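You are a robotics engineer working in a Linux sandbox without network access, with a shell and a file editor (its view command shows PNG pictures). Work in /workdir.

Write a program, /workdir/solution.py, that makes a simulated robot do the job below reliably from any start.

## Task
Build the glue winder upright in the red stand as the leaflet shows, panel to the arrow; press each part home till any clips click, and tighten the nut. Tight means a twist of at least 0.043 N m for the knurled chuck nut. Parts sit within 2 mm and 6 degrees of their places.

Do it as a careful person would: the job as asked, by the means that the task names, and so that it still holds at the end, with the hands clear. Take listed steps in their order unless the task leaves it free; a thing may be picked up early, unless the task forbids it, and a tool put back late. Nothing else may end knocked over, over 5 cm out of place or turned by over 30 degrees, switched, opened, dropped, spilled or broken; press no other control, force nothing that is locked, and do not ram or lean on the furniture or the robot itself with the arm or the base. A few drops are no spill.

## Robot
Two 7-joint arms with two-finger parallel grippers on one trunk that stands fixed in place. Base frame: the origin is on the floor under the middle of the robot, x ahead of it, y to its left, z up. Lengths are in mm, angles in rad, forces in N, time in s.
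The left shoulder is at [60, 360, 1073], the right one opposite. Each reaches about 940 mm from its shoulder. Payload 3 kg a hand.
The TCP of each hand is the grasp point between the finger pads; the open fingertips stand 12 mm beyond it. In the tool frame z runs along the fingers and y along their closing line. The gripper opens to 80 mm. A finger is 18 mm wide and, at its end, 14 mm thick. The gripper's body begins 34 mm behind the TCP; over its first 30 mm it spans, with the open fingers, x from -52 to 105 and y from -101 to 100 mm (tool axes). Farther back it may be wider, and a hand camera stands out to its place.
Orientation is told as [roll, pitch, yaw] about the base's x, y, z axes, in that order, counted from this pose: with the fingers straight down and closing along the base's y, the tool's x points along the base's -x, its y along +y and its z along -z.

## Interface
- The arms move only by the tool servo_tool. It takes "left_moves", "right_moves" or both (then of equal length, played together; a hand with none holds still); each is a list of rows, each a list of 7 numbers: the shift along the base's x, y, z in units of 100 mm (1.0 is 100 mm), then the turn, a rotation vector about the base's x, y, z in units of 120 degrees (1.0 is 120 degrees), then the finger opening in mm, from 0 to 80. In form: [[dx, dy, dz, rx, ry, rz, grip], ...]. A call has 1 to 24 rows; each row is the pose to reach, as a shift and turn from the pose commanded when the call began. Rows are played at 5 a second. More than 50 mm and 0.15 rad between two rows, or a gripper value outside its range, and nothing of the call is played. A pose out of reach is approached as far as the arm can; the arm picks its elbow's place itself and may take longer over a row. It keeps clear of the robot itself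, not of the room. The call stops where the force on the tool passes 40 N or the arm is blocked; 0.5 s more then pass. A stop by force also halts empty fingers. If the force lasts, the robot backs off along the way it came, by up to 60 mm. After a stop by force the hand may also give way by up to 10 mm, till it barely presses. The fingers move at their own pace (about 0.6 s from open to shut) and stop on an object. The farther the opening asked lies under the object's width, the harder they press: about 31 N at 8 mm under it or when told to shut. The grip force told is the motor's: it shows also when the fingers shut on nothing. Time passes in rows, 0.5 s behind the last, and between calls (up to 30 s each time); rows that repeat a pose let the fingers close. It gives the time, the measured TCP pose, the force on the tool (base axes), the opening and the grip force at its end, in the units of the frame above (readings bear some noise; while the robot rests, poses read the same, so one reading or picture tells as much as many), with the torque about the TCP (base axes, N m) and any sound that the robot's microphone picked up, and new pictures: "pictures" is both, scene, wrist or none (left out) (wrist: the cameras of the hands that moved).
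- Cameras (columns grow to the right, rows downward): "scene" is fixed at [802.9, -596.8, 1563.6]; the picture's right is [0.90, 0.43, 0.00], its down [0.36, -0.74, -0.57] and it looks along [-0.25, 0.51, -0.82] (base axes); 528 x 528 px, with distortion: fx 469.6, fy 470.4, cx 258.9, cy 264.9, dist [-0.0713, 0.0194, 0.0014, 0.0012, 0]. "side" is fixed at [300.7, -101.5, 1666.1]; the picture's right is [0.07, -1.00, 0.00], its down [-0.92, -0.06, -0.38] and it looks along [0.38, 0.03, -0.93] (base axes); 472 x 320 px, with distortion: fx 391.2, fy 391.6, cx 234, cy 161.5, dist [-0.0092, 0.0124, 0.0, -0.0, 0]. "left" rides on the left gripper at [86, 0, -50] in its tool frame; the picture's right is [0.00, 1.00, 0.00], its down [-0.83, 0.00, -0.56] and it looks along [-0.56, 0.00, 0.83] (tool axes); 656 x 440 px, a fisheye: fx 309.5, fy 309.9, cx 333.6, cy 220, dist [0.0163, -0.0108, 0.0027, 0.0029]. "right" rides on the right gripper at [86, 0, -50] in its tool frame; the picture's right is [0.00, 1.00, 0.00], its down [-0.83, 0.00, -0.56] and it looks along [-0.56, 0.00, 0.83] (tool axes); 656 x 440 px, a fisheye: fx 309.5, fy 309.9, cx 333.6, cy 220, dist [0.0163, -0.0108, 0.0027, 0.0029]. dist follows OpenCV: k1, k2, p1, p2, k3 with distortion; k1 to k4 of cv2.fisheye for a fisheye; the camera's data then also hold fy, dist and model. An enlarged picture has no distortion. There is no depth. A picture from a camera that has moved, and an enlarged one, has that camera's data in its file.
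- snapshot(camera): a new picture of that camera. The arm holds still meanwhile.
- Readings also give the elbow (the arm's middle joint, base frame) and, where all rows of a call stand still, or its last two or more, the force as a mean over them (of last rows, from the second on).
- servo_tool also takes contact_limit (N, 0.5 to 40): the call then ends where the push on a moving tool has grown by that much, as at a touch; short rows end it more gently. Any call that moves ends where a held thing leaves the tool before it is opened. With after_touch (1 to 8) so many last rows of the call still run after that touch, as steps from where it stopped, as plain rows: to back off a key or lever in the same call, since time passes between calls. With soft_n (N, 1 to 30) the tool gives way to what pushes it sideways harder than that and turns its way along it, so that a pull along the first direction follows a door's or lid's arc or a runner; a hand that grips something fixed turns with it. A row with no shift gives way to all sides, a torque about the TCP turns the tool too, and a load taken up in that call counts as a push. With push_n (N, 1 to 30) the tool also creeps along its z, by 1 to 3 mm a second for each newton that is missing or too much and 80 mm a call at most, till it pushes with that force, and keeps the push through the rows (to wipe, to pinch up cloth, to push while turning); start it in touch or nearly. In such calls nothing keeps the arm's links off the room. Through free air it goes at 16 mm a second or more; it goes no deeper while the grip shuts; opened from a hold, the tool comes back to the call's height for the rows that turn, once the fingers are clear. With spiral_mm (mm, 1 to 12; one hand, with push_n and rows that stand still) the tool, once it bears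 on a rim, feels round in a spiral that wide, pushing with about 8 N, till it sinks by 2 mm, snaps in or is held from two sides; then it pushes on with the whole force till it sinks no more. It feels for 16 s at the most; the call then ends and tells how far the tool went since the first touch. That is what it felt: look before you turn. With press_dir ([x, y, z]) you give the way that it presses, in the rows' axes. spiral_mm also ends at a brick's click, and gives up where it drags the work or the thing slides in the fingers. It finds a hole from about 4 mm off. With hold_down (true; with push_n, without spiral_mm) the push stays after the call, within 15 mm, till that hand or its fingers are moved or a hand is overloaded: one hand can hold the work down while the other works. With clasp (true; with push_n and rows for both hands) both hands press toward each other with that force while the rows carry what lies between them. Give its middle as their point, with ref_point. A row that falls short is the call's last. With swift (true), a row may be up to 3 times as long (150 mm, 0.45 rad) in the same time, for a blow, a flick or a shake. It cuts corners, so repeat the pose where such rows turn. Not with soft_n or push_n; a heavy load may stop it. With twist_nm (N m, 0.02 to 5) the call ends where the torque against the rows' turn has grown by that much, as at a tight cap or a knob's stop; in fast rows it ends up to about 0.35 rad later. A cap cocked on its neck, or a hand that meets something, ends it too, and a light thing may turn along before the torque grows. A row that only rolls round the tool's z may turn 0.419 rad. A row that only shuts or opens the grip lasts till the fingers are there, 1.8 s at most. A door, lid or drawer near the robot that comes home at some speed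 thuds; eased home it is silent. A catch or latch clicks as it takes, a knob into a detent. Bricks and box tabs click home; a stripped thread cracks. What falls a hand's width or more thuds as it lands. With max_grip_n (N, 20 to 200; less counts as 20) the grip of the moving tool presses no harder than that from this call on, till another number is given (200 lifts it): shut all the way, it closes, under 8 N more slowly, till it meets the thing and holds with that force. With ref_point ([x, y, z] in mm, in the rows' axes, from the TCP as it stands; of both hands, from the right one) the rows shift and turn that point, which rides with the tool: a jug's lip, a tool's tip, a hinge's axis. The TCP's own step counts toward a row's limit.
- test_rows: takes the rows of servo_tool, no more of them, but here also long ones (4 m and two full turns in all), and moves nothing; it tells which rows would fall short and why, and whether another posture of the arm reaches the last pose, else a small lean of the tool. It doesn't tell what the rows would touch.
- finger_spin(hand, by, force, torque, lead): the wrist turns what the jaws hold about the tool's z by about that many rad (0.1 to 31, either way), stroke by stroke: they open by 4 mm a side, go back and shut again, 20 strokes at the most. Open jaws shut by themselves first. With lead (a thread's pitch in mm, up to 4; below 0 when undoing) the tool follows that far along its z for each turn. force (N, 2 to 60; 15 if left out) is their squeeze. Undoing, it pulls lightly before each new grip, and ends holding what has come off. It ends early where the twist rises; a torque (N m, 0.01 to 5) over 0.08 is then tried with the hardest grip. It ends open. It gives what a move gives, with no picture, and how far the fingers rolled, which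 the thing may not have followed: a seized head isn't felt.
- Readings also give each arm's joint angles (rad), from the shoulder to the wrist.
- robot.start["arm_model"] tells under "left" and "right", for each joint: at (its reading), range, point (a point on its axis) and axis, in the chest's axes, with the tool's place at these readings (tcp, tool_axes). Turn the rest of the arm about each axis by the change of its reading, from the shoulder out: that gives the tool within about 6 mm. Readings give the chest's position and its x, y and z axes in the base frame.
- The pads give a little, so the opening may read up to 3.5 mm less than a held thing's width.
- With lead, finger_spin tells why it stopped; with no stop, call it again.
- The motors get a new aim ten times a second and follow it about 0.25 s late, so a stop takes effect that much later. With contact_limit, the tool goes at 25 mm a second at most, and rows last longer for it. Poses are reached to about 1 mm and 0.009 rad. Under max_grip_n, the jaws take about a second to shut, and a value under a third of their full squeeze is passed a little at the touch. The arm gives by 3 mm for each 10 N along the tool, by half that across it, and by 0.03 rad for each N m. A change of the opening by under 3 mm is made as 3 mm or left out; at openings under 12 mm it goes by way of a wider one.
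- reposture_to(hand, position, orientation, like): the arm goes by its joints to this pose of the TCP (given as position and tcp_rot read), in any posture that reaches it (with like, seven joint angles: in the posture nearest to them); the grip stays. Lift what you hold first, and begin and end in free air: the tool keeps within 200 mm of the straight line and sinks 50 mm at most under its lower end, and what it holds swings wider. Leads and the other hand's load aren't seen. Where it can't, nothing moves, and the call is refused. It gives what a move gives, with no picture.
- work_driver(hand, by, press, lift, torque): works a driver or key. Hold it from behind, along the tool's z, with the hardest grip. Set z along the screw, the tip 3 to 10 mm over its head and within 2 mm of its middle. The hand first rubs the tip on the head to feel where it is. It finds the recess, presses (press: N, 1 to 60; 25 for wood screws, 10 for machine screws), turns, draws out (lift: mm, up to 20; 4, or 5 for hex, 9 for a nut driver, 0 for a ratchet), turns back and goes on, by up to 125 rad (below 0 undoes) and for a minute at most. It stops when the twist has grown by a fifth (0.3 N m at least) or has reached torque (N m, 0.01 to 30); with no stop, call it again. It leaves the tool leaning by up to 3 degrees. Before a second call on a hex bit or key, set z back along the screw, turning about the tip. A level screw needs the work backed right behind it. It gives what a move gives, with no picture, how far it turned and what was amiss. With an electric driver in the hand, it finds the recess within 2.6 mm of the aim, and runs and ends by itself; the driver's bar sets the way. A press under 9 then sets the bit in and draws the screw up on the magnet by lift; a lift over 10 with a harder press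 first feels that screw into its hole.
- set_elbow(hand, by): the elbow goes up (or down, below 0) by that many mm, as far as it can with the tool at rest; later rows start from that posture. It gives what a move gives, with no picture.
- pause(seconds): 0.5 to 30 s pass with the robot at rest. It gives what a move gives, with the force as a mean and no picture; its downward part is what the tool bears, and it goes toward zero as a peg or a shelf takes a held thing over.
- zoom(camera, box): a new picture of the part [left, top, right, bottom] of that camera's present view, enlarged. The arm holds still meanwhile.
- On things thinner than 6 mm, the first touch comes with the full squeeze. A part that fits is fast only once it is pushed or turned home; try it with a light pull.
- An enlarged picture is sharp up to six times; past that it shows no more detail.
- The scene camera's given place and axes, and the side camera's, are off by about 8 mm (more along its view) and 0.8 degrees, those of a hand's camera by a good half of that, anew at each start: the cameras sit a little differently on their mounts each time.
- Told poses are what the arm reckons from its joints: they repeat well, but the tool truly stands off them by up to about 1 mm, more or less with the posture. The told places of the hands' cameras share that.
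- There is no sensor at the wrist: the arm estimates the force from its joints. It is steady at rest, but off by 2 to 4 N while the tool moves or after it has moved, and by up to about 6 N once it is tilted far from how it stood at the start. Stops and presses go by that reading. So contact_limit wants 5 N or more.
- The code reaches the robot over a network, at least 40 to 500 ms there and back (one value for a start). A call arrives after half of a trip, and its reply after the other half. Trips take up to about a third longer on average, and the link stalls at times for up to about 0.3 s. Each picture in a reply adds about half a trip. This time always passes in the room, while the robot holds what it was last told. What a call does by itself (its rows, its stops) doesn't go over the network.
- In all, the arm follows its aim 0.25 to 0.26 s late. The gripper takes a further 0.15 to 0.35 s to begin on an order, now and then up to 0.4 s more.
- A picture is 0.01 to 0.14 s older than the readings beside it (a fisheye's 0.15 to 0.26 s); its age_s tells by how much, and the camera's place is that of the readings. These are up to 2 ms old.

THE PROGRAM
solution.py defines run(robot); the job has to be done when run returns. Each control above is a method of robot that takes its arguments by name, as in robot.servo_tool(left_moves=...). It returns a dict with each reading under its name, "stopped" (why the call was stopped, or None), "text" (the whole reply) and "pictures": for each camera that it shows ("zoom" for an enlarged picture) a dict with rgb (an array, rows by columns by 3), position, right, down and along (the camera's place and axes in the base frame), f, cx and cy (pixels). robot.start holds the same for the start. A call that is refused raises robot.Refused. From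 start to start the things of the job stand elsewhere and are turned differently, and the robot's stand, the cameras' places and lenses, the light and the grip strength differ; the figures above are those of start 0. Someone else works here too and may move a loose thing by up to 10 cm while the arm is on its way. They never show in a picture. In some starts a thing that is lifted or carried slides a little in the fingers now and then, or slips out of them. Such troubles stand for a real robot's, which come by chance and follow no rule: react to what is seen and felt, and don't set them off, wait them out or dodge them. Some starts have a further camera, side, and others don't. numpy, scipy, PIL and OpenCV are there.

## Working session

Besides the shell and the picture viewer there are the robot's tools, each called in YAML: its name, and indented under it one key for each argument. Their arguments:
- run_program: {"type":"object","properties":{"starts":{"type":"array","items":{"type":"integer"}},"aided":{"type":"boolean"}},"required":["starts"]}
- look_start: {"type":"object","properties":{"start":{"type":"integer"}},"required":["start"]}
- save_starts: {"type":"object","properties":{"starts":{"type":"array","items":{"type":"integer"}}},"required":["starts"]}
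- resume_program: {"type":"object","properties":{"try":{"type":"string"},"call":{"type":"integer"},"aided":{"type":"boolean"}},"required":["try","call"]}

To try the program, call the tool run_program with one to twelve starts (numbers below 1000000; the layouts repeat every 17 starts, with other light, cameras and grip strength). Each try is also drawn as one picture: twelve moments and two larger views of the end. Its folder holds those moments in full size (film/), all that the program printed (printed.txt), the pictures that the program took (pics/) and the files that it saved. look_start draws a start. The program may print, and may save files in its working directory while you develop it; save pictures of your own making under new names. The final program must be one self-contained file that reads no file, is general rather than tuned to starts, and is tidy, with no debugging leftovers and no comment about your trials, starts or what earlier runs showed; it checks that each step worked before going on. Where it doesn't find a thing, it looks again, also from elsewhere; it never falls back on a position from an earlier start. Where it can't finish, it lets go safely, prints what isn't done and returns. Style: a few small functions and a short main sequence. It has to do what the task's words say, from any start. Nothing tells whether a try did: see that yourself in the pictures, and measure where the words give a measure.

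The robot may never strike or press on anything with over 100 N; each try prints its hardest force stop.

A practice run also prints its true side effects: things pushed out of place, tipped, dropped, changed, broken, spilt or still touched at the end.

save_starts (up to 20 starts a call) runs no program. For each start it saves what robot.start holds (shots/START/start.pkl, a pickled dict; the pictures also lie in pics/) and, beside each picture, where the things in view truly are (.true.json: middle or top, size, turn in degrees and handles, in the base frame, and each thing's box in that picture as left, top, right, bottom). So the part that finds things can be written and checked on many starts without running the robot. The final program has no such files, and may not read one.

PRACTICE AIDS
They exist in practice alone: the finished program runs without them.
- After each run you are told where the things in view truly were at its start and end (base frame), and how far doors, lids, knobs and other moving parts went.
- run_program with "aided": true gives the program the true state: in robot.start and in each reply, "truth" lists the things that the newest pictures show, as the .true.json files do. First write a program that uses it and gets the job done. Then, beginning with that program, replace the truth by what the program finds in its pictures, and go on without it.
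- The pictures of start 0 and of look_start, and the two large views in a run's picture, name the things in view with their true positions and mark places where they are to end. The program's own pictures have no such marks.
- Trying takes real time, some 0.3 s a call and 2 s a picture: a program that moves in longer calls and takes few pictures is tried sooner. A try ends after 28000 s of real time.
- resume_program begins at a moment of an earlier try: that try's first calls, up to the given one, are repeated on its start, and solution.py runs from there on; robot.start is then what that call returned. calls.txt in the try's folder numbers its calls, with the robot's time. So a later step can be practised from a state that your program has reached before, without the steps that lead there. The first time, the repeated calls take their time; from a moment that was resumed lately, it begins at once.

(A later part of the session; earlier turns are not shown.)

```bash
cd /workdir; cat src/x_main.py src/h_survey.py src/f_room.py
```

```text
# ---------------------------------------------------------------- the job

def free_hands(room):
    """After a step that failed: puts back what a hand still holds, notes what it has lost, and draws the hands up."""
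    for arm in room.arms:
        if arm.load:
            arm.play([arm.aim], 0, rest=2)
            part = arm.grasp.part
            if part.name in room.built:
                let_go(room, arm)
            elif arm.width > arm.grasp.width / 3:
                rise(room, arm)
                put_down(room, arm, arm.taken_from)
            else:
                room.things[part.name], arm.load = arm.held(), None
                room.lose(part.name)
        arm.play([arm.aim], max(arm.grip, arm.width + 7), rest=1)
        rise(room, arm)


def persist(room, step, *arguments, tries=6):
    """Does a step; if it fails, frees the hands and tries it again."""
    for again in range(tries):
        try:
            if again:
                free_hands(room)
            return step(room, *arguments)
        except (Trouble, room.refusal) as trouble:
            note('TROUBLE',__import__('traceback').format_exc())
            reason = trouble
    raise Trouble(reason)


def is_in_seat(room, part):
    """Whether a part that was last known to be at the build has ended in its seat, after another press if need be."""
    was, seat = room.things.get(part.name), room.things[part.base].pose @ shift(z=part.seat)
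    last = room.misses.get(part.name, [np.full(3, np.inf)])[-1] if was is None else was.middle
    if np.linalg.norm((last - seat[:3, 3])[:2]) > 25:
        return False
    thing, arm = Thing(part.shape, seat), room.nearest_arm(seat[:3, 3])
    room.park(room.other(arm))
    view_from_above(room, arm, thing.middle, 50, away=220)
    watch(room, arm, thing.middle)
    if sight_in_build(room, arm, part, thing) < WELL_SEEN:
        return False
    room.things[part.name] = thing
    return make_sure(room, arm, part)


def build_in(room, part):
    """Brings the part to its seat in the build and presses it home."""
    if not is_in_seat(room, part):
        move = fetch(room, part)
        hold_over(room, move)
        (drop_in if part.drops else push_in)(room, move.arm)
        if not make_sure(room, move.arm, part):
            raise Trouble(f"the {part.name} isn't in its place")
    add_to_build(room, part)


def withdraw(room):
    free_hands(room)
    for arm in room.arms:
        room.park(arm)


def run(robot):
    room = Room(robot)
    steps = [("look the table over", survey), ("clear round the stand", clear_round_stand),
             *[(f"build the {part.name} in", build_in, part) for part in PARTS.values()],
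             ("tighten the nut", tighten), ("set the rod upright", stand_rod)]
    try:
        while steps:
            persist(room, *steps[0][1:])
            steps.pop(0)
        print("The glue winder is built and its nut is tight.")
    except Trouble as trouble:
        print(f"Stopped: {trouble}. Not done: {', '.join(step[0] for step in steps)}.")
    try:
        persist(room, withdraw)
    except Trouble as trouble:
        print(f"The hands aren't clear: {trouble}.")


# ---------------------------------------------------------------- getting to know the table

def view_from_above(room, arm, point, radius, away=330):
    """A picture of a place on the table from the arm's side, or None if the arm can't get there."""
    facing = heading(point - arm.chain.points[0])
    stations = [(facing + aside, elevation, away + more)
                for more in (0, 90, 220) for elevation in (62, 52, 72, 40) for aside in (0, 30, -30)]
    return room.look(arm, point, radius) if room.go_to_see(arm, point, stations) else None


def find_stand(room):
    """Finds the stand in wide views of the table and checks it from nearer. Gives each arm's wide view."""
    for ahead, aside in ((600, 170), (520, 330), (720, 60)):
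        views = {arm: view for arm, side in zip(room.arms, (1, -1))
                 if (view := view_from_above(room, arm, np.array([ahead, side * aside, room.table]), 450, away=480))}
        for _, stand in search([*views.values()], STAND, "red", [(UPRIGHT, yaw) for yaw in range(0, 90, 10)], room.table)[:3]:
            stand.pose = pose(stand.pose[:3, 3]) @ turn(Z, heading(stand.pose[:3, 0]))
            view = view_from_above(room, room.nearest_arm(stand.middle), stand.middle, 90)
            if not view:
                continue
            quarters = [best_match(view, [turned(stand, quarter + a) for a in (-6, -3, 0, 3, 6)], 30, 0.8)[1]
                        for quarter in (0, 90, 180, 270)]
            score, stand = max(((confirm(each, [view], lean=0.1), each) for each in quarters), key=lambda pair: pair[0])
            if score > 0.25:
                room.things.update({"stand": stand, "leaflet": Thing(LEAFLET, stand.pose @ shift(y=160)),
                                    "next kit": Thing(NEXT_KIT, stand.pose)})
                return views
    raise Trouble("the red stand is nowhere to be seen")


def find_mount(fingers, mount):
    """Moves the camera's mount till each (view, finger) agrees, and tells how well they do then, from 0 to 1."""
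    def agreement(at):
        mount.pose = at
        return sum(view.match(finger, 18, 0.6)[0] for view, finger in fingers)

    mount.pose = max([mount.pose @ shift(z=depth) for depth in range(-27, 28, 3)], key=agreement)
    fit(fingers, {mount: slack(mount.pose, (8, 8, 2), 0.01)}, (18, 6, 3), ())
    return np.nanmean(fit(fingers, {mount: slack(mount.pose, 4, 0.6)}, (3, 1.5)))


def calibrate(room, arm):
    """Finds how the camera truly sits on the hand and its colour cast, from pictures of the fingers; then the stand by it."""
    stand, fingers, sights = room.things["stand"], [], []
    facing = heading(stand.middle - arm.chain.points[0])
    for opening, asides in zip((70, 50, 30), ((0, 15, -15), (70, 55, 40, 25, 10), (-70, -55, -40, -25, -10))):
        if room.go_to_see(arm, stand.middle, [(facing + aside, elevation, away) for away, elevation in (
                (260, 55), (380, 45), (550, 40)) for aside in asides]):
            sights.append((room.look(arm, stand.middle, 65), stand))
        arm.set_grip(opening, rest=3)
        view = View(arm.zoom(arm.tool[:3, 3], opening / 2 + 32), np.eye(4), arm.mount, [Thing(PALM, np.eye(4))])
        fingers += [(view, Thing(FINGER, inverse(arm.tool) @ finger.pose)) for finger in arm.fingers()]
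    mount = Thing(None, arm.mount)
    for view, _ in fingers + sights:
        view.mount = mount
    if find_mount(fingers, mount) < 0.3:
        raise Trouble(f"the {arm.side} camera doesn't show its fingers where they should be")
    white = np.median(np.concatenate([view.whites(finger) for view, finger in fingers]), axis=0)
    arm.mount, arm.tint = mount.pose, np.clip(arm.tint * white / white[1] / FINGERS_WHITE, 0.8, 1.2)
    fit(sights, {stand: slack(stand.pose, 20, (0.1, 0.1, 3))}, (25, 4, 2))


def find_fixtures(room, overviews, views):
    """Finds the leaflet and the two boards, each near its place round the stand."""
    stand = room.things["stand"].pose
    room.table = stand[2, 3]
    room.things.update({"bolts": Thing(BOLTS, stand), "next kit": Thing(NEXT_KIT, stand)})
    for name, shape, at in (("leaflet", LEAFLET, (-10, 195)), ("left board", BOARD, (-150, -15)), ("right board", BOARD, (155, -25))):
        guesses = [Thing(shape, stand @ shift(*at) @ turn(Z, yaw)) for yaw in np.arange(-15, 15.1, 1.5)]
        found = [best_match(view, guesses, 90, 2.5)[1] for view in overviews]
        scores = [np.nanmean(np.r_[0, fit([(view, thing) for view in overviews + views], {thing: slack(
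            thing.pose, (10, 10, 0.1), (0.01, 0.01, 2))}, widths=(6, 5, 4, 3, 2, 1.5, 1))]) for thing in found]
        thing = found[np.argmax(np.multiply(scores, [sum(view.colour_share(each) for view in overviews) for each in found]))]
        room.things[name] = thing if shape is LEAFLET else Thing(POSTS[name], thing.pose)


def close_views(room, thing):
    """Close views of the thing from two sides, as far as an arm gets there."""
    arm = room.nearest_arm(thing.middle)
    facing = heading(thing.middle - arm.chain.points[0])
    for way in (1, -1):
        if room.go_to_see(arm, thing.middle, [(facing + way * aside, elevation, away) for away, elevation in (
                (230, 55), (330, 50), (450, 45)) for aside in (40, 20, 0, -20, -40)]):
            yield room.look(arm, thing.middle, thing.shape.radius + 25, room.screens())


def second_look(room, thing):
    """Whether a close view from another side bears out that the thing is there."""
    view = next(close_views(room, thing), None)
    if not view:
        return False
    thing.pose = best_match(view, [turned(thing, yaw) for yaw in (0, -5, 5, 180, 175, 185)], 12, 0.5)[1].pose
    return confirm(thing, [view], play=(3, 3, 1)) > 0.22


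def identify(room, parts, views, tumbled=False):
    """Notes those of the parts that the views show, the surest first and no two in one place."""
    for effort in (1, 3, 8):
        for view in views:
            view.screens += [thing for thing in room.screens() if thing not in view.screens]
        found = [(likely * score, part, seen) for part in parts if part.name not in room.things
                 for shape, stances, likely in part.guises(tumbled)
                 for score, seen in search(views, shape, part.colour, stances, room.table + 4, room.on_table, effort, part.mark)]
        for score, part, seen in sorted(found, key=lambda each: -each[0]):
            if score > 0.26 / effort ** 0.4 and part.name not in room.things and room.has_place_for(part, seen.pose):
                if score > 0.45 or second_look(room, seen):
                    room.things[part.name] = Thing(part.shape, seen.pose)


def scan(room, places, away=330):
    """Views of these places (in the stand's axes), each by the arm nearest to it."""
    points, views = apply(room.things["stand"].pose, places), []
    for arm in room.arms:
        mine = [point for point in points if room.nearest_arm(point) is arm]
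        if mine:
            room.park(room.other(arm))
        views += [view_from_above(room, arm, point, 0.41 * away, away) for point in mine]
    return [view for view in views if view]


TILES = [(x, y, 0) for i, x in enumerate((-240, -80, 80, 240)) for y in (-150, -10, 130)[::(-1) ** i]]


def survey(room):
    overviews = find_stand(room)
    for arm in sorted(room.arms, key=lambda arm: arm is room.nearest_arm(room.things["stand"].middle)):
        room.park(room.other(arm))
        calibrate(room, arm)
    for arm, view in overviews.items():
        view.mount.pose = arm.mount
    views = scan(room, TILES)
    find_fixtures(room, [*overviews.values()], views)
    identify(room, PARTS.values(), views)
    for part in PARTS.values():
        if part.name not in room.things:
            find(room, part)


def find(room, part):
    """Looks for a part that has gone astray: round where it was last, then all over the table, then from farther off.

    Once it is spotted, two close views show how it lies. Tells whether it was found."""
    last = apply(inverse(room.things["stand"].pose), room.misses.get(part.name, np.zeros((0, 3)))[-1:]) * (1, 1, 0)
    for places, away in ((np.reshape([(at - 30 * X, at + 30 * X) for at in last], (-1, 3)), 330), (TILES, 300), (TILES, 420)):
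        identify(room, [part], scan(room, places, away), tumbled=True)
        if part.name in room.things:
            views, spotted = [*close_views(room, room.things[part.name])], room.things.pop(part.name)
            identify(room, [part], views, tumbled=True)
            room.things.setdefault(part.name, spotted)
            return True
    return False


# ---------------------------------------------------------------- moving about

TABLE_HEIGHT = 740.0  # a first guess, till the stand is found


def finger_boxes(narrowest, widest):
    """Boxes round the fingers between two openings, in the tool's axes."""
    boxes = np.array([[(-8.7, 0, -5), (8.7, 14.2, 10.3)], [(-6, 0, 10), (6, 14.2, 12.4)], [(-10.5, 8, -36), (10.5, 27, -5)]])
    boxes += np.array([[0, narrowest / 2, 0], [0, widest / 2, 0]])
    return np.r_[boxes, np.sort(boxes * (1, -1, 1), axis=1)]


def hand_boxes(opening, load=None):
    """Boxes round the fingers, the hand and what it holds, in the tool's axes."""
    held = [] if load is None else [[(each.min(axis=0), each.max(axis=0)) for each in np.array_split(
        load.dots[np.argsort(load.shape.skin[:, 2])], 4)]]
    return np.concatenate([finger_boxes(0, opening), HAND, *held])


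def gap(boxes, tool, points):
    """The least gap between boxes on the tool and these points, up to 25 mm."""
    local, (low, high) = tool[:3, :3].T @ points.T - (tool[:3, 3] @ tool[:3, :3])[:, None], boxes.transpose(1, 2, 0)[..., None]
    local = local[:, None, np.all((local > low.min(axis=1) - 25) & (local < high.max(axis=1) + 25), axis=0)]
    return np.maximum(low - local, local - high).max(axis=0).min(initial=25)


def lowest(boxes, tool):
    return tool[2, 3] + np.minimum(boxes[:, 0] * tool[2, :3], boxes[:, 1] * tool[2, :3]).sum(axis=1).min()


class Room:
    """The two arms and what is known of their surroundings."""

    def __init__(self, robot):
        self.arms, self.refusal = [Arm(robot, side) for side in ("left", "right")], robot.Refused
        self.things, self.built, self.table = {}, ["stand"], TABLE_HEIGHT
        self.misses, self.tried = {}, []  # where parts were sought in vain, and where the hands have gripped in this step

    def other(self, arm):
        return self.arms[arm is self.arms[0]]

    def nearest_arm(self, point):
        return min(self.arms, key=lambda arm: np.linalg.norm(arm.chain.points[0] - point))

    def loose(self):
        return [name for name in self.things if name in PARTS and name not in self.built]

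    def lose(self, name):
        """Notes that a part isn't where it was thought to be."""
        self.misses.setdefault(name, []).append(self.things.pop(name).middle)

    def screens(self):
        return [thing for name, thing in self.things.items() if name not in (*POSTS, "bolts")]

    def dots(self, without=()):
        return np.concatenate([np.zeros((0, 3))] + [t.dots for name, t in self.things.items() if name not in without])

    def floor(self, points, margin=0.0):
        """The height of the table or the board under each point, the boards taken wider by the margin."""
        boards = [np.abs(apply(inverse(self.things[name].pose), points)[..., :2]) < BOARD.high[:2] + margin for name in POSTS]
        return self.table + BOARD.high[2] * np.any(np.all(boards, axis=-1), axis=0)

    def on_table(self, point):
        x, y, _ = apply(inverse(self.things["stand"].pose), point)
        return -315 < x < 400 and -240 < y < 220

    def has_place_for(self, part, at):
        """Whether a part may be there: on the table, not in another thing and not where it was twice sought in vain."""
        thing = Thing(part.shape, at)
        others, (along, behind, _) = cKDTree(self.dots(without=POSTS)), apply(inverse(self.things["leaflet"].pose), thing.middle)
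        return (self.on_table(thing.middle) and (behind < 0 or abs(along) > LEAFLET.high[0]) and -12 < thing.dots[:, 2].min() - self.table < 25
                and np.mean(others.query(thing.dots)[0] < 2) < 0.15
                and sum(np.linalg.norm(thing.middle - miss) < 6 for miss in self.misses.get(part.name, ())) < 2)

    def links_leeway(self, arm, joints, dots):
        """How much more room than needed the arm's links have from the table and the things."""
        middles, radii = arm.chain.balls(joints)
        low = middles[:, 2] - radii < dots[:, 2].max(initial=self.table) + 15
        gaps = np.linalg.norm(middles[low, None] - dots[::3], axis=2) - radii[low, None]
        return min(np.min(middles[:, 2] - radii) - self.table - 15, gaps.min(initial=100) - 10)

    def arms_leeway(self, arm, joints):
        """How much more room than needed each piece of the arm has from each of the other one. None may pass over it."""
        other = self.other(arm)
        (mine, my_radii), (theirs, their_radii) = arm.chain.balls(joints, True), other.chain.balls(other.joints, True)
        apart = mine[:, None] - theirs
        return np.minimum(np.linalg.norm(apart, axis=2) - my_radii[:, None] - their_radii - 20,
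                          np.linalg.norm(apart[..., :2], axis=2) - 80).ravel()

    def follow(self, arm, joints, poses, dots):
        """The joint angles at the end of these poses, or None if the arm can't go through them."""
        def leeway():
            return np.r_[self.links_leeway(arm, joints, dots), self.arms_leeway(arm, joints)]

        wanted = np.minimum(leeway() - 3, -6)
        for tool in poses:
            joints = arm.chain.solve(tool, joints)
            if joints is None or np.any(leeway() < wanted):
                return None
        return joints

    def route(self, arm, start, joints, goal, opening):
        """The lowest clear way to the goal and the joint angles there, or None."""
        def room_at(tool):
            return min(gap(boxes, tool, dots), lowest(boxes, tool) - self.table - 4)

        boxes, dots, climb = hand_boxes(opening, arm.load), self.dots(), (goal - start)[2, 3]
        at_ends = min(room_at(start), room_at(goal)) - 0.5
        roll = (swing_and_roll(goal)[3] - swing_and_roll(start)[3] + 180) % 360 - 180
        ways = [(0, 0), (25, 25), *[np.maximum((climb, -climb), 0) + more for more in (0, 30, 70, 120, 180)],
                *itertools.product((0, 50, 110), repeat=2)]
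        for whole_turns, wanted in ((0, min(at_ends, 12)), (0, min(at_ends, 12) - 3), (-int(np.sign(roll)), min(at_ends, 12))):
            clear = (path(start, goal, rises, whole_turns) for rises in ways
                     if all(room_at(tool) >= wanted for tool in path(start, goal, rises, whole_turns, speed=12)))
            for poses in itertools.islice(clear, 3):
                end = self.follow(arm, joints, poses, dots)
                if end is not None:
                    return poses, end
        return None

    def try_move(self, arm, goal, grip=None, rest=7):
        """Moves the arm to the goal if there is a clear way, and tells whether there was one."""
        if distance(arm.aim, goal) < 3 and angle(arm.aim, goal) < 1 and grip in (None, arm.grip):
            return True
        for _ in range(3):
            way = self.route(arm, arm.aim, arm.joints, goal, max(arm.width, arm.grip if grip is None else grip))
            if not way or not arm.play(way[0], grip, rest):
                return bool(way)
            if arm.reply["stopped"]:
                raise Trouble(f"the {arm.side} arm was {arm.reply['stopped']}")
        return False

    def refold_for(self, arm, goal):
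        """Lifts the hand high and there folds the arm as the goal needs it. Tells whether that could be done."""
        postures = (arm.chain.reach(goal, spare) for spare in (SPARE_AT_EASE, SPARE_AT_LEAST))
        ways = (self.route(arm, goal, joints, arm.high_up(goal), arm.width) for joints in postures if joints is not None)
        way = next(filter(None, ways), None)
        if not way:
            return False
        if not self.try_move(arm, arm.high_up(arm.aim), rest=0):
            self.park(self.other(arm), refold=False)
            if self.arms_leeway(arm, arm.joints).min() < 30:
                return False
            arm.go(path(arm.aim, arm.high_up(arm.aim), (60, 0), speed=20))
        note('  refold',arm.side,arm.joints,way[1])
        arm.refold(arm.high_up(goal), way[1])
        return True

    def move(self, arm, goal, grip=None, rest=7):
        """Moves the arm to the goal, if need be with the other arm out of the way and in another posture."""
        if self.try_move(arm, goal, grip, rest):
            return
        self.park(self.other(arm))
        if not (self.try_move(arm, goal, grip, rest) or self.refold_for(arm, goal) and self.try_move(arm, goal, grip, rest)):
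            raise Trouble(f"the {arm.side} arm finds no clear way")

    def park(self, arm, refold=True):
        if not self.try_move(arm, arm.home, rest=0) and refold:
            self.refold_for(arm, arm.home)

    def hands(self):
        return [thing for arm in self.arms for thing in (*arm.fingers(), Thing(PALM, arm.tool))]

    def look(self, arm, point, radius, screens=()):
        return View(arm.zoom(point, radius), arm.tool, arm.mount, [*self.hands(), *screens])

    def go_to_see(self, arm, point, stations):
        """Brings the arm's camera to the first (azimuth, elevation, distance) from the point that it can reach."""
        boxes, dots = hand_boxes(80), self.dots()
        for azimuth, elevation, away in stations:
            tool = pose(point) @ turn(Z, azimuth) @ turn(Y, -max(35 - elevation, 0)) @ DOWNWARD
            tool[:3, 3] += apply(turn(Z, azimuth) @ turn(Y, elevation), -away * X) - tool[:3, :3] @ arm.mount[:3, 3]
            if gap(boxes, tool, dots) > 20 and lowest(boxes, tool) > self.table + 30:
                joints = arm.chain.reach(tool)
                if joints is not None and self.arms_leeway(arm, joints).min() > 0 and self.try_move(arm, tool, 80):
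                    return True
        return False
```

```bash
cd /workdir; cat src/i_plan.py src/e_arm.py
```

```text
# ---------------------------------------------------------------- choosing grasps

TILTS = sorted({*range(-165, 181, 15), -50, -40, 40, 50})
SQUARE, ASKEW = ((0, 0),), (*[(lean, 0) for lean in (-8, 8, -16, 16)], *[(0, skew) for skew in (-15, 15, -30, 30)])
EFFORTS = list(itertools.product((SQUARE, ASKEW), (SPARE_AT_EASE, SPARE_AT_LEAST)))
ALL_BUT_LYING = turn(X, 105), turn(Y, 105)  # as far as a hand can turn a part that stands upside down; it tips the rest
HAND_CORNERS = np.array([corner for box in HAND for corner in itertools.product(*box.T)])


def nearest_rest(at):
    return max((UPRIGHT, UPSIDE_DOWN, ON_FRONT, ON_BACK, ON_SIDE, inverse(ON_SIDE)), key=lambda rest: rest[2, :3] @ at[2, :3])


def at_rest(room, part, at):
    """The pose into which the part tips when it is let go just over the floor."""
    up, middle = at[:3, :3] @ nearest_rest(at)[2, :3], apply(at, part.shape.middle)
    at = about(middle, turn(unit(np.cross(up, Z)), np.degrees(np.arccos(min(up[2], 1))))) @ at
    return shift(z=room.floor(middle) - apply(at, part.shape.skin)[:, 2].min()) @ at


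def centred(shape, load):
    """The pose in the tool, shifted to the middle between the fingers."""
    return shift(y=-apply(load, shape.middle)[1]) @ load


class Grasp:
    """A way to hold a part, given by the tool's pose on it and the height from which on the pads bear.

    Where room is short the hand leans to one side or is skewed about the vertical; the part follows as the fingers close."""

    def __init__(self, part, tool, width, tips, cost, lean=0, skew=0):
        self.part, self.pose, self.width, self.cost, self.lean, self.skew = part, tool, width, cost, lean, skew
        self.opening = max(width + 7 + abs(skew) * min(part.shape.radius, 30) / 30, 14)
        self.stretch, self.boxes = np.arange(max(tips, 0), part.top, 0.1)[:, None] * Z, finger_boxes(width, self.opening)
        self.tips = np.array(list(itertools.product((-8.8, 8.8), np.unique(self.boxes[[0, 3], :, 1]), (-5, 12.4))))

    def firm(self, load):
        """Whether the pads cover enough of the part's axis when it has this pose in the tool."""
        x, _, z = np.abs(apply(load, self.stretch) - 4 * Z).T
        return np.sum((x < 7.5) & (z < 8.6) & (0.78 * x + z < 13)) >= min(0.6 * len(x), 40)

    def on(self, room, at, spare):
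        """The tool's pose on the part at a pose, that far over the floor, and the part's pose in the tool then; or None."""
        tool = at @ self.pose
        if abs(tool[2, 1]) > 0.35 or tool[2, 2] > -0.4:
            return None
        leaning = about(apply(tool, 7.5 * Z), turn(Z, self.skew) @ turn(unit(np.cross(tool[:3, 1], Z)), self.lean))
        tips = apply(leaning @ tool, self.tips)
        tool = shift(z=max(0.0, spare - np.min(tips[:, 2] - room.floor(tips, 1.5)))) @ leaning @ tool
        load = centred(self.part.shape, inverse(tool) @ leaning @ at)
        return (tool, load) if self.firm(load) else None


def grasps_of(part, leans):
    """Grasps across the part, turned about its axis and tilted about the closing line; a round one also from end to end."""
    for side, tilt, tips, (lean, skew) in itertools.product(part.sides or range(0, 360, 30), TILTS, part.tips, leans):
        tool = turn(Z, side) @ turn(Y, tilt) @ DOWNWARD @ shift(x=4 * np.sin(np.radians(tilt)), z=-7.5)
        cost = 0.6 * part.tips.index(tips) + 0.2 * (side in part.sides[2:]) + abs(skew) / 20
        yield Grasp(part, shift(z=tips - apply(tool, PAD)[:, 2].min()) @ tool, part.width(side, tips), tips, cost, lean, skew)
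    for side, way, (lean, skew) in itertools.product(range(0, 360, 30), (90, -90), leans):
        if not part.sides and part.shape.high[2] < 40:
            tool = pose(part.shape.middle) @ turn(Z, side) @ turn(X, way) @ shift(z=-6)
            yield Grasp(part, tool, part.shape.high[2], 0, 0.8 + abs(skew) / 20, lean, skew)


@dataclass(eq=False)
class Move:
    """One grasp that takes a part to a goal, with what it costs and the loose parts that are in its way."""
    arm: Arm
    grasp: Grasp
    tool: np.ndarray
    load: np.ndarray
    cost: float
    blockers: list
    goal: np.ndarray = None
    last: bool = False  # whether the goal is in the build


class Planner:
    """Finds ways to move one part among the other things."""

    def __init__(self, room, part, looks=()):
        self.room, self.part, self.at, self.looks = room, part, room.things[part.name].pose, looks
        self.grasps, self.patience = {}, 30000
        self.loose = {name: room.things[name].dots for name in room.loose() if name not in (part.name, "rod")}
        build, foot = room.dots(without={*room.things} - {*room.built} | {part.name}), room.things["stand"].pose[:3, 3]
        self.build = np.r_[build, foot + np.arange(0, build[:, 2].max() - foot[2], 2)[:, None] * Z]  # with its upright axis
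        self.fixed = room.dots(without=[part.name, *self.loose, *room.built])
        self.fixtures = np.r_[self.fixed, room.things["stand"].dots]
        self.everything, self.holds, self.reached, self.spare = room.dots(without=[part.name]), {}, {}, SPARE_AT_EASE

    def judge(self, grasp, tool):
        """What it costs to have the hand there, and the loose parts in its way; None if it can't be there."""
        self.patience -= 1
        corners = apply(tool, HAND_CORNERS)
        headroom = np.min(corners[:, 2] - self.room.floor(corners, 15))
        if (self.patience < 0 or headroom < 4 or gap(HAND, tool, self.fixed) < 6 or gap(HAND, tool, self.build) < 5
                or gap(grasp.boxes, tool, self.build) < 0.1 or gap(grasp.boxes, tool, self.fixed) < 0.4):
            return None
        gaps = {name: min(gap(grasp.boxes, tool, dots), gap(HAND, tool, dots) - 2)
                for name, dots in self.loose.items() if np.abs(dots[0] - tool[:3, 3]).max() < 220}
        blockers = [name for name in gaps if gaps[name] < 2]
        tight = min([10, headroom, *[each for each in gaps.values() if each >= 2]])
        return 1.5 * np.arccos(np.clip(-tool[2, 2], -1, 1)) + 3 / tight + 6 * len(blockers), blockers

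    def reaches(self, arm, tool, lift=shift(z=50)):
        """Whether the arm gets there, and so lifted too."""
        key = arm.side, lift.tobytes(), self.spare.sum(), tool.round(1).tobytes()
        if key not in self.reached:
            joints = arm.chain.reach(tool, self.spare)
            self.reached[key] = (joints is not None and self.room.links_leeway(arm, joints, self.everything) > 0
                                 and arm.chain.solve(lift @ tool, joints, SPARE_AT_LEAST / 2) is not None)
        return self.reached[key]

    def holds_at(self, at, leans):
        """The ways to take hold of the part at a pose, the cheapest first.

        The move for which the last look was taken counts as cheaper, and after two looks its arm keeps the task.
        A hold that has come to nothing counts as dearer, and isn't tried a third time."""
        key, dots = (at.tobytes(), leans), apply(at, self.part.shape.dots)
        if leans not in self.grasps:
            self.grasps[leans] = list(grasps_of(self.part, leans))
        if key not in self.holds:
            spare = 0.7 + min(0.0, np.min(dots[:, 2] - self.room.floor(dots, -2))) if at is self.at else 1.1
            holds, arms = [], [self.looks[-1].arm] if at is self.at and len(self.looks) > 1 else self.room.arms
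            for grasp in self.grasps[leans]:
                tool, load = grasp.on(self.room, at, spare) or (None, None)
                verdict = tool is not None and gap(HAND, tool, dots) > 4 and self.judge(grasp, tool)
                if verdict and grasp.skew and cKDTree(apply(tool @ load, self.part.shape.dots)).query(
                        self.everything, distance_upper_bound=2)[0].min() < 2:
                    continue
                tries = verdict and sum(distance(tool, each) < 8 and angle(tool, each) < 14 for each in self.room.tried)
                if verdict and tries < 2:
                    cost = grasp.cost + verdict[0] + 5 * abs(tool[2, 1]) + 3 * tries + 3 / np.clip(gap(grasp.boxes, tool, self.fixtures), 0.5, 10)
                    for arm in arms:
                        begun = any(look.arm is arm and angle(look.tool, tool) < 20 for look in self.looks[-1:])
                        holds.append(Move(arm, grasp, tool, load, cost + arm.effort(tool) - 0.7 * begun, verdict[1]))
            self.holds[key] = sorted(holds, key=lambda hold: hold.cost)
        return self.holds[key]

    def moves(self, at, goals, leans, lift):
        """For each hold of the part at a pose, the best way to one of the goals."""
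        for hold in self.holds_at(at, leans):
            options = []
            for goal in goals:
                tool = goal @ inverse(hold.load)
                tips = apply(tool, hold.grasp.tips)
                verdict = (tool[2, 2] < (0.1 if hold.grasp.width < 7 else -0.4) and np.all(tips[:, 2] > self.room.floor(tips) + 0.3)
                           and self.reaches(hold.arm, hold.tool) and self.judge(hold.grasp, tool))
                if verdict:
                    options.append(replace(hold, goal=goal, cost=hold.cost + verdict[0] + hold.arm.effort(tool),
                                           blockers=hold.blockers + verdict[1]))
            yield from itertools.islice((move for move in sorted(options, key=lambda move: move.cost)
                                         if self.reaches(hold.arm, move.goal @ inverse(hold.load), lift)), 1)

    def best_move(self, at, goals, leans=SQUARE, lift=shift(z=30)):
        return min(itertools.islice(self.moves(at, goals, leans, lift), 6), key=lambda move: move.cost, default=None)

    def seats(self):
        """The poses in the build that are right for the part."""
        spins = (0,) if self.part.name == "housing" else (0, 180) if self.part.sides else range(0, 360, 30)
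        seat = self.room.things[self.part.base].pose @ shift(z=self.part.seat + self.part.slides)
        return [seat @ turn(Z, spin) for spin in spins]

    def free_spots(self, away_from=()):
        """A few level places on the mat and the boards with much room round them, near the robot and off these points."""
        grid = apply(self.room.things["stand"].pose, list(itertools.product(range(-230, 231, 10), range(-170, 101, 10), [0])))
        crowd = np.r_[self.everything[self.everything[:, 2] < self.room.table + 100], np.reshape(away_from, (-1, 3))]
        space, size = cKDTree(crowd[:, :2]).query(grid[:, :2])[0], np.linalg.norm(self.part.shape.high[:2]) + 3
        near = np.min([np.linalg.norm(grid - arm.chain.points[0], axis=1) for arm in self.room.arms], axis=0)
        good = (space > self.part.shape.radius + 8) & (self.room.floor(grid, size) == self.room.floor(grid, -size))
        spots = []
        for spot in grid[good][np.argsort((np.abs(near - 620) / 6 - np.minimum(space, 80))[good])]:
            if len(spots) < 5 and all(np.linalg.norm(spot - other) > 60 for other in spots):
                spots.append(np.r_[spot[:2], self.room.floor(spot)])
        return spots

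    def stopovers(self, rests, away_from=()):
        """Poses at free spots in which the part lies flat, in lists by rest and spot."""
        for rest, spot in itertools.product(rests, self.free_spots(away_from)):
            things = [resting(self.part.shape, rest, yaw, spot) for yaw in range(0, 360, 30)]
            yield [thing.pose for thing in things
                   if np.all(self.room.floor(thing.dots, 3) == spot[2]) and np.all(self.room.floor(thing.dots, -3) == spot[2])]

    def toward_seat(self, at, stops, leans=SQUARE):
        """The first move of a way into the build on which the part is put down so many times, or None."""
        if not stops:
            seats, top = self.seats(), self.room.things[list(self.part.gates)[0]]
            return self.best_move(at, seats, leans, top.pose @ shift(z=top.shape.high[2] + 20) @ inverse(seats[0]))
        lying = ALL_BUT_LYING if at[2, 2] < -0.7 else () if at[2, 2] > 0.7 else (nearest_rest(at),)
        for goals in self.stopovers((UPRIGHT, *lying)):
            moves = [move for move in (self.best_move(at, [goal], leans) for goal in goals) if move]
            for move in sorted(moves, key=lambda move: move.cost):
                if self.toward_seat(at_rest(self.room, self.part, move.goal), stops - 1):
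                    return move
        return None

    def next_move(self):
        """The next move toward the seat, by the way with the fewest stops; None if there is no way."""
        for stops, leans, self.spare in [(stops, leans, spare) for counts in ((0, 1), (2,)) for leans, spare in EFFORTS
                                         for stops in counts]:
            move = self.toward_seat(self.at, stops, leans)
            if move:
                return replace(move, last=not stops)
        return None

    def move_aside(self, away_from):
        """A move that takes the part to a free spot off these points, upright if that can be."""
        for leans, self.spare in EFFORTS:
            for goals in self.stopovers((UPRIGHT, nearest_rest(self.at)), away_from):
                move = self.best_move(self.at, goals, leans)
                if move:
                    return move
        raise Trouble(f"there is no way to put the {self.part.name} aside")


# ---------------------------------------------------------------- the arms

DOWNWARD = pose(rot=np.diag([-1.0, 1.0, -1.0]))
SPARE_AT_LEAST, SPARE_AT_EASE = np.full(7, 0.08), np.array([0.5, 0.2, 1.2, 0.17, 1.0, 0.55, 0.2])  # rad, off the joints' ends


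def swing_and_roll(tool):
    """A tool's orientation as a roll about the vertical, then a swing (a rotation vector) away from straight down."""
    swing = unit(np.cross(-Z, tool[:3, 2])) * np.arccos(np.clip(-tool[2, 2], -1, 1))
    return np.r_[swing, heading(Rotation.from_rotvec(-swing).apply(-tool[:3, 0]))]


def path(start, goal, rises=(0, 0), whole_turns=0, speed=45.0):
    """Poses a row apart, eased at both ends: up by the first rise, straight across and down by the second."""
    first, last = np.r_[start[:3, 3], swing_and_roll(start)], np.r_[goal[:3, 3], swing_and_roll(goal)]
    last[6] = first[6] + (last[6] - first[6] + 180) % 360 - 180 + 360 * whole_turns
    corners = np.array([first, first, last, last])
    corners[1:3, 2] += rises
    legs = np.diff(corners, axis=0)
    turns = np.hypot(np.linalg.norm(legs[:, 3:6], axis=1), np.radians(legs[:, 6]))
    times = np.r_[0, np.cumsum(np.maximum(np.linalg.norm(legs[:, :3], axis=1) / speed, turns / 0.125) + 1e-6)]
    count = int(np.ceil(times[-1] + (1.0 if times[-1] > 0.4 else 0)))
    steps = np.minimum(np.minimum(np.arange(count) + 1, count - np.arange(count)) / 2, 1)
    rows = np.array([np.interp(np.cumsum(steps) / steps.sum() * times[-1], times, column) for column in corners.T]).T
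    return [nudge(row[:6]) @ turn(Z, row[6]) @ DOWNWARD for row in rows]


class Chain:
    """The joints of one arm."""

    def __init__(self, start, side):
        model, chest = start["arm_model"][side], pose(start["chest position"], np.transpose(start["chest axes"]))
        self.zero, (low, high) = np.array(model["at"]), np.transpose(model["range"])
        self.low, self.high = low + (0.04, 0.04, 0.04, 0.5, 0.04, 0.04, 0.04), high - 0.04
        self.points, self.axes = apply(chest, model["point"]), unit(model["axis"]) @ chest[:3, :3].T
        self.tool = chest @ pose(model["tcp"], np.transpose(model["tool_axes"]))

    def forward(self, joints):
        """The tool's pose, and a point and the axis of each joint."""
        link, points, axes = np.eye(4), [], []
        turns = Rotation.from_rotvec(self.axes * (joints - self.zero)[:, None]).as_matrix()
        for point, axis, rot in zip(self.points, self.axes, turns):
            points.append(apply(link, point))
            axes.append(link[:3, :3] @ axis)
            link = link @ pose(point - rot @ point, rot)
        return link @ self.tool, np.array(points), np.array(axes)

    def solve(self, goal, joints, spare=0.0, tries=14):
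        """Joint angles near these that reach the goal with that much to spare, or None."""
        low, high = self.low + spare, self.high - spare
        for _ in range(tries):
            tool, points, axes = self.forward(joints)
            error = np.r_[(goal[:3, 3] - tool[:3, 3]) / 300, rotvec(tool, goal)]
            if np.abs(error).max() < 0.004:
                return joints
            slopes = np.r_[np.cross(axes, tool[:3, 3] - points).T / 300, axes.T]
            ease = np.clip(np.minimum(joints - low, high - joints) / 0.5, 0.2, 1) ** 2
            upward = np.eye(7)[2] * np.clip(-0.1 * joints[2], -0.03, 0.03) * (np.abs(error).max() > 0.03)
            step = upward + ease * (slopes.T @ np.linalg.solve(slopes * ease @ slopes.T + 1e-3 * np.eye(6), error - slopes @ upward))
            joints = np.clip(joints + step * min(1, 0.5 / np.abs(step).max()), low, high)
        return None

    def reach(self, goal, spare=SPARE_AT_LEAST):
        """Joint angles that reach the goal with the elbow up, or None."""
        if np.linalg.norm(apply(goal, -207 * Z) - self.points[0]) > 810:
            return None
        facing, middle = np.radians(heading(goal[:3, 3] - self.points[0])), (self.low[6] + self.high[6]) / 2
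        roll = (facing + np.radians(swing_and_roll(goal)[3]) - middle + np.pi) % (2 * np.pi) - np.pi + middle
        return self.solve(goal, np.clip([facing, 0.6, 0, 1.9, 0, 0.65, roll], self.low + spare, self.high - spare), spare, 25)

    def balls(self, joints, with_hand=False):
        """Middles and radii of balls that cover the arm from the shoulder to the flange, or to the fingers."""
        tool, points, axes = self.forward(joints)
        shoulder, elbow, wrist = points[[0, 3, 4]]
        ends = [(0, 0, -215), (0, 0, -150), (0, -55, -65), (0, 55, -65), (70, 0, -70), (0, 0, -20)][:6 if with_hand else 2]
        middles = np.array([*np.linspace(shoulder, elbow, 3), *np.linspace(elbow, wrist, 5)[1:4], wrist + 60 * axes[5],
                            wrist - 60 * axes[5], *apply(tool, ends)])
        return middles, np.array([90, 90, 90, 75, 75, 80, 62, 62, 62, 58, 58, 58, 50, 55][:len(middles)])


class Arm:
    """One arm with its gripper and its hand camera."""

    def __init__(self, robot, side):
        self.robot, self.side, self.chain = robot, side, Chain(robot.start, side)
        self.lens, self.tint, self.clicked = robot.start["pictures"][side], np.ones(3), False
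        self.read(robot.start)
        self.aim, self.grip, self.load, self.grasp, self.taken_from = self.tool, 80.0, None, None, None
        axes = np.transpose([self.lens[key] for key in ("right", "down", "along")])
        self.mount = inverse(self.tool) @ pose(self.lens["position"], Rotation.from_matrix(axes).as_matrix())
        self.home = self.high_up(pose(self.chain.points[0] * (2, 1.06, 1)) @ DOWNWARD)

    def read(self, reply):
        at, rot, self.width, force, joints = (reply[f"{self.side}_{key}"] for key in (
            "position", "tcp_rot", "gripper_width", "contact_force", "joint angles"))
        self.tool = pose(at, Rotation.from_euler("xyz", rot).as_matrix()) @ DOWNWARD
        self.force, self.joints, self.reply = np.array(force), np.array(joints), reply
        self.clicked |= "heard: snap" in reply.get("text", "")

    def play(self, poses, grip=None, rest=0, **options):
        """Aims at the poses, one a row, and rests for some rows. Gives the reason if it didn't get there."""
        self.grip = self.grip if grip is None else float(np.clip(grip, 0, 80))
        poses = [*poses, *poses[-1:] * rest]
        while poses:
            count = len(poses) if len(poses) <= 22 else 18
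            rows = [[*((p - self.aim)[:3, 3] / 100).tolist(), *(rotvec(self.aim, p) / np.radians(120)).tolist(), self.grip]
                    for p in poses[:count]]
            self.read(self.robot.servo_tool(**{f"{self.side}_moves": rows}, **options))
            if self.reply["stopped"] or "out of reach" in self.reply["text"]:
                self.aim = self.tool
                return self.reply["stopped"] or "at the end of its reach"
            self.aim, poses = poses[count - 1], poses[count:]
        return None

    def go(self, poses, grip=None, rest=0, **options):
        """As play, where nothing should stop the arm."""
        reason = self.play(poses, grip, rest, **options)
        if reason:
            raise Trouble(f"the {self.side} arm was {reason}")

    def set_grip(self, opening, rest=1, **options):
        self.go([self.aim], opening, rest, **options)

    def aim_for(self, tool):
        """The aim that brings the tool to this pose, given how far it stands off its aim now."""
        return tool @ inverse(self.tool) @ self.aim

    def home_in(self, tool, within=0.7):
        """Goes slowly down to the pose, or till it touches, and tells whether it got there.

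        A small roll on the way makes the arm finish even its shortest step."""
        aim = shift(z=2) @ tool
        for _ in range(6):
            self.play([*path(self.aim, aim @ turn(Z, 1.2), speed=4), aim], rest=1, contact_limit=8)
            off, touched = (self.tool - tool)[:3, 3], self.reply["stopped"]
            note('    home_in',off,self.force,touched and 'TOUCH')
            if touched or np.all(np.abs(off) < (within, within, 0.35)):
                break
            aim = pose(self.aim[:3, 3] - off * (0.7, 0.7, 1), tool[:3, :3])
        return distance(self.tool, tool) < 3

    def refold(self, tool, joints):
        """Goes by the joints to a pose in free air, in about this posture."""
        rot = Rotation.from_matrix((tool @ inverse(DOWNWARD))[:3, :3]).as_euler("xyz")
        self.read(self.robot.reposture_to(hand=self.side, position=tool[:3, 3].tolist(), orientation=rot.tolist(), like=joints.tolist()))
        self.aim = tool if distance(tool, self.tool) < 3 else self.tool

    def high_up(self, tool):
        """The pose with the same orientation and bearing in which the wrist stands high over the table."""
        shoulder = self.chain.points[0]
        wrist = shoulder + 400 * unit((apply(tool, -207 * Z) - shoulder) * (1, 1, 0)) + 230 * Z
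        return pose(wrist + 207 * tool[:3, 2], tool[:3, :3])

    def effort(self, tool):
        """A cost that is low for poses near the shoulder with the camera on the robot's side."""
        out = tool[:3, 3] - self.chain.points[0]
        return np.linalg.norm(out) / 500 + 0.2 * tool[:3, 0] @ unit(out)

    def has_hold(self, grasp):
        """Whether the fingers stand as far apart as the part is wide."""
        return max(grasp.width - 4, grasp.width / 3) < self.width < grasp.width + 1.5 + abs(grasp.lean) / 16

    def held(self):
        """The part in the fingers, at its place in the room."""
        return Thing(self.load.shape, self.tool @ self.load.pose)

    def fingers(self):
        return [Thing(FINGER, self.tool @ turn(Z, side) @ shift(y=self.width / 2)) for side in (0, 180)]

    def zoom(self, point, radius):
        """An enlarged picture of a ball round a point, with the camera's colour cast taken out."""
        x, y, z = apply(inverse(self.tool @ self.mount), point)
        slant, lens = np.arctan2(np.hypot(x, y), z), self.lens
        slant *= 1 + sum(k * slant ** (2 * i + 2) for i, k in enumerate(lens["dist"]))
        middle = np.array([lens["cx"], lens["cy"]]) + lens["f"] * slant * unit([x, y])
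        size = np.array(lens["rgb"].shape[1::-1])
        half = np.clip(lens["f"] * np.arctan(radius / np.linalg.norm([x, y, z])), 30, size.min() / 2 - 1)
        middle = np.clip(middle, half, size - half - 1)
        box = np.round(np.r_[middle - half, middle + half]).astype(int).tolist()
        picture = self.robot.zoom(camera=self.side, box=box)["pictures"]["zoom"]
        return {**picture, "rgb": np.clip(picture["rgb"] / self.tint + 0.5, 0, 255).astype(np.uint8)}
```

```bash
cd /workdir; cat dev/w.py dev/harness.py dev/harness2.py dev/fliptest.py dev/lib.py dev/final.sh dev/dryall.sh; ls runs | tail -30
```

```text
def stack(P,room):
    S=room.things['stand'].pose
    return ' '.join('%s %s/%.0f'%(n[:4],apply(inverse(S),P.truth[n]['centre']).round(1),P.truth[n]['tilt']) for n in room.built[-3:] if n in P.truth)
_run=run
def run(robot):
    P,room,c=begin(robot); use(P,room); g=globals(); id0,p0,l0=identify,persist,let_go
    def id1(room,parts,views,tumbled=False):
        if not tumbled: pickle.dump(dict(views=[pack(v) for v in views],room=freeze(room),start={k:v for k,v in P.start.items() if k!='truth'},truth=P.truth),open('tiles.pkl','wb'))
        return id0(room,parts,views,tumbled)
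    def p1(room,step,*a,**kw):
        if kw: return p0(room,step,*a,**kw)
        tag=a[0].name if a else step.__name__
        if c is not None and (tag=='survey' or tag in c['room']['built']): return
        if c is not None and any(x.load for x in room.arms):
            arm=[x for x in room.arms if x.load][0]; push_in(room,arm); make_sure(room,arm,a[0]); add_to_build(room,a[0])
        else: p0(room,step,*a)
        if tag=='survey':
            note('missing',[n for n in PARTS if n not in room.things])
            for n in PARTS:
                if n in room.things and n in P.truth and np.linalg.norm(room.things[n].middle-P.truth[n]['centre'])>6: note('WRONG',n,versus(P,n,room.things[n]))
        note('TRUTH',stack(P,room)); checkpoint(room,P,tag)
        if tag=='stand_rod' and 'after_rod' in g: after_rod(room,P)
    g['identify'],g['persist'],g['Room']=id1,p1,lambda robot:room
    try: _run(robot)
    except Exception as e:
        import traceback; note(traceback.format_exc()); print('CRASH',room.built[-1],repr(e)[:200])


import pickle, time, os, sys
np.set_printoptions(precision=2, suppress=True, linewidth=170)
def truth(o):
    t=o.get('truth'); t=t['things'] if isinstance(t,dict) else t
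    return {x['name']:x for x in t or []}
_vi=View.__init__
def _init(s,picture,*a,**k): _vi(s,picture,*a,**k); s.rgb=picture['rgb']
View.__init__=_init
def pack(v): return dict(pic=dict(rgb=v.rgb,f=v.focal,cx=v.centre[0],cy=v.centre[1]),carrier=v.carrier,mount=v.mount.pose)
def unpack(d): return View(d['pic'],d['carrier'],d['mount'])
def draw(view,things,scale=1):
    im=view.rgb.copy()
    if scale!=1: im=cv2.resize(im,None,fx=scale,fy=scale,interpolation=cv2.INTER_CUBIC)
    for t,col in zip(things,itertools.cycle([(255,0,255),(255,255,0),(0,255,255)])):
        ids,w=view.edges(t); u=(view.pixels(apply(t.pose,t.shape.points[ids]))+.5)*scale-.5
        for p in u: cv2.circle(im,(int(p[0]*16),int(p[1]*16)),14,col,-1,cv2.LINE_AA,4)
    return np.ascontiguousarray(im[::-1,::-1] if view.camera[2,1]>0 else im)
def sheet(ims,out,cols=3,size=560,labels=None):
    ims=[cv2.resize(i,(size,size),interpolation=cv2.INTER_AREA) for i in ims]
    for i,l in zip(ims,labels or []): cv2.putText(i,str(l),(4,16),0,.5,(255,255,0),1,cv2.LINE_AA)
    while len(ims)%cols: ims.append(np.zeros_like(ims[0]))
    cv2.imwrite(out,np.vstack([np.hstack(ims[i:i+cols]) for i in range(0,len(ims),cols)])[...,::-1])
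def six(p): return np.r_[p[:3,3],np.degrees(Rotation.from_matrix(p[:3,:3]).as_rotvec())]
LONG={'tail piece':'tail piece','blue contact board':'contact board','round cell':'cell','green control board':'control board','drive motor':'motor','gearbox':'gearbox','ball bearing':'bearing','winding rod':'rod','cell sleeve':'cell sleeve','motor mount':'motor mount','tool housing':'housing','nose piece':'nose piece','chuck body':'chuck body','knurled chuck nut':'nut','collet':'collet'}
ALLSH={**SHAPES,**POSTS,'stand':STAND,'bolts':BOLTS,'leaflet':LEAFLET,'next kit':NEXT_KIT}
def freeze(room): return dict(tints=[a.tint for a in room.arms],things={n:t.pose.copy() for n,t in room.things.items()},built=list(room.built),table=room.table,misses=dict(room.misses),aims=[a.aim for a in room.arms],grasps=[a.grasp and {**vars(a.grasp),'part':a.grasp.part.name} for a in room.arms],arms=[(a.mount,a.grip,None if a.load is None else ([n for n in SHAPES if SHAPES[n] is a.load.shape][0],a.load.pose)) for a in room.arms])
def thaw(room,f):
    room.things={n:Thing(ALLSH[n],p.copy()) for n,p in f['things'].items()}; room.built=list(f['built']); room.table=f['table']; room.misses=dict(f['misses'])
    for a,t in zip(room.arms,f.get('tints',())): a.tint=t
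    for a,(m,g,l) in zip(room.arms,f['arms']): a.mount,a.grip,a.load=m,g,l and Thing(SHAPES[l[0]],l[1])
    for a,g in zip(room.arms,f.get('grasps',())): 
        if isinstance(g,dict): a.grasp=Grasp.__new__(Grasp); vars(a.grasp).update(g,part=PARTS[g['part']])
def note(*a): pass
def label(g):
    p=g.pose; side=heading(p[:3,1])-90; tilt=np.degrees(np.arctan2(-(turn(Z,-side)@p)[0,2],-p[2,2]))
    return ('end' if abs(p[2,1])>.5 else '%d/%d'%(round(side)%360,round(tilt)))+('L%dS%d'%(g.lean,g.skew) if g.lean or g.skew else '')


import builtins, re, resource
START=int(re.findall(r'start(\d+)',os.getcwd())[-1]) if 'start' in os.getcwd() else -1
def note(*a):
    with open('log.txt','a') as f: builtins.print(*a,file=f)
class Proxy:
    def __init__(s,robot,start=None,calls=0): s.r=robot; s.start=start or robot.start; s.calls=calls; s.Refused=robot.Refused; s.last=robot.start; s.truth={}
    def __getattr__(s,name):
        f=getattr(s.r,name)
        def g(**k):
            s.calls+=1; o=f(**k); s.last=o
            if o.get('truth'): s.truth.update({LONG.get(n,n):t for n,t in truth(o).items()})
            if name!='zoom':
                extra=[l for l in o['text'].split('\n') if not re.match(r'(left_|right_|chest|t:|truth)',l) and l.strip()]
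                extra=[l for l in extra if not re.match(r'(left|right) joints allow|stops so far',l)]
                if extra or o.get('stopped'): note('   #',s.calls,name,('|'.join(extra) or o.get('stopped'))[:400])
            return o
        return g
LOOKS=[]; NDUMP=[0]
_look=Room.look
def _l(s,*a,**k): v=_look(s,*a,**k); LOOKS.append(v); del LOOKS[:-4]; return v
Room.look=_l
def dump(tag,views,things,P):
    f='d%03d_%s'%(P.calls,tag.replace(' ','_'))
    sheet([draw(v,things) for v in views],f+'.jpg',cols=len(views),size=640)
    pickle.dump(dict(views=[pack(v) for v in views],things=[([n for n in ALLSH if ALLSH[n] is t.shape][0],t.pose.copy()) for t in things],arms=[(a.tool,a.width) for a in ROOM[0].arms]),open(f+'.pkl','wb'))
ROOM=[]
def checkpoint(room,P,tag,**more):
    st={k:v for k,v in P.start.items() if k!='truth'}
    pickle.dump(dict(calls=P.calls,room=freeze(room),start=st,**more),open('cp_%s.pkl'%tag.replace(' ','_'),'wb')); note('checkpoint',tag,'call',P.calls,'t',P.last.get('t'),'cpu %.0f'%time.process_time(),'MB',resource.getrusage(0).ru_maxrss//1024)
def begin(robot):
    import signal
    def boom(*a): raise SystemExit('WATCHDOG')
    signal.signal(signal.SIGALRM,boom); signal.alarm(globals().get('WATCH',900))
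    f='/workdir/dev/resume%d.pkl'%START
    if robot.start['t']>0.5:
        c=pickle.load(open(f,'rb')); P=Proxy(robot,c['start'],c['calls']); room=Room(P); thaw(room,c['room'])
        for i,a in enumerate(room.arms): a.read(robot.start); a.aim=c['room']['aims'][i] if distance(c['room']['aims'][i],a.tool)<3 else (note('REPLAY DIVERGED'),a.tool)[1]
    else: c=None; P=Proxy(robot); room=Room(P)
    ROOM[:]=[room]
    return P,room,c
def versus(P,name,thing):
    t=P.truth.get(name)
    return '' if t is None else 'vs truth %s yaw %.1f tilt %.1f'%(thing.middle-t['centre'],t['yaw'],t['tilt'])
def use(P,room):
    g=globals()
    m0,s0=g['measure'],g['sight']
    def m1(room,move):
        th=room.things[move.grasp.part.name]; was=th.pose.copy(); ok=m0(room,move)
        note(' measure',move.grasp.part.name,ok,'moved',th.middle-apply(was,th.shape.middle),'%.1f'%angle(was,th.pose),six(th.pose),'low %.2f'%(th.dots[:,2].min()-room.floor(th.middle)),versus(P,move.grasp.part.name,th))
        dump('m',LOOKS[-2:],[th],P); return ok
    def s1(room,arm,thing,*a,**k):
        was=thing.pose.copy(); S=room.things['stand'].pose.copy(); r=s0(room,arm,thing,*a,**k); S1=room.things['stand'].pose
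        note(' sight',P.calls,'moved',six(inverse(was)@thing.pose),'build',(S1-S)[:3,3],'in stand',six(inverse(S1)@thing.pose),'last',six(inverse(S1)@room.things[[n for n in room.built if n in room.things][-1]].pose),np.round(r,2)[:2] if np.ndim(r) else '%.2f'%r)
        dump('s',LOOKS[-2:],[thing]+[room.things[n] for n in room.built[::-1] if n in room.things and room.things[n] is not thing][:2],P); return r
    g['measure'],g['sight']=m1,s1
import os; os.environ['OPENBLAS_NUM_THREADS']='1'
exec(open('/workdir/dev/lib.py').read()); cv2.setNumThreads(1)
import glob,types,re
out=[]
for run in sys.argv[2:]:
    for f in sorted(glob.glob(f'runs/{run}/d*_m.pkl')):
        d=pickle.load(open(f,'rb')); name,at=d['things'][0]
        if name in('rod','housing'): continue
        views=[unpack(v) for v in d['views']]; w=[w for t,w in d['arms'] if np.allclose(t,views[1].carrier)][0]
        for v in views: v.screens=[Thing(FINGER,v.carrier@turn(Z,a)@shift(y=w/2)) for a in(0,180)]
        sh=SHAPES[name]; r=[]
        for ch in (np.eye(4),turn(X,180),turn(Y,180)):
            t=Thing(sh,at@about(sh.dots.mean(axis=0),ch)); s=lock_on([(v,t) for v in views],{t:slack(pose(t.middle),4,(4,4,6))},6)
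            r.append((showing(t,views,s),sum(v.edges(t)[1].sum() for v in views),t.pose[2,2]))
        out.append((run,f[-9:-6],name,r))
pickle.dump(out,open(sys.argv[1],'wb'))
import glob
for f in sorted(glob.glob('/workdir/src/[a-x]_*.py'))+['/workdir/dev/harness.py']: exec(compile(open(f).read(),f,'exec'))
#!/bin/bash
cd /workdir; cat src/[a-x]_*.py | grep -vE '^\s*note\(' > solution.py; python3 -m py_compile solution.py && wc -l solution.py; grep -n "note(" solution.py
cd /workdir; S=${1:-dry}; (timeout 560 python3 dev/$S.py 0 36 37 18 20 22 41 42 > /tmp/d1.txt 2>&1 &  timeout 560 python3 dev/$S.py 23 24 25 26 29 31 33 46 48 > /tmp/d2.txt 2>&1; wait); cat /tmp/d1.txt /tmp/d2.txt | cut -c1-260 | sed 's/  */ /g'
028_start0
028_start35
028_start36
028_start37
029_start0
029_start19
029_start21
029_start26
029_start35
029_start37
030_start37
031_start35
032_start35
033_start35
034_start35
035_start35
036_start35
037_start35
038_start39
038_start40
038_start41
038_start42
038_start46
038_start48
039_start44
039_start45
039_start47
039_start49
039_start50
039_start51
```

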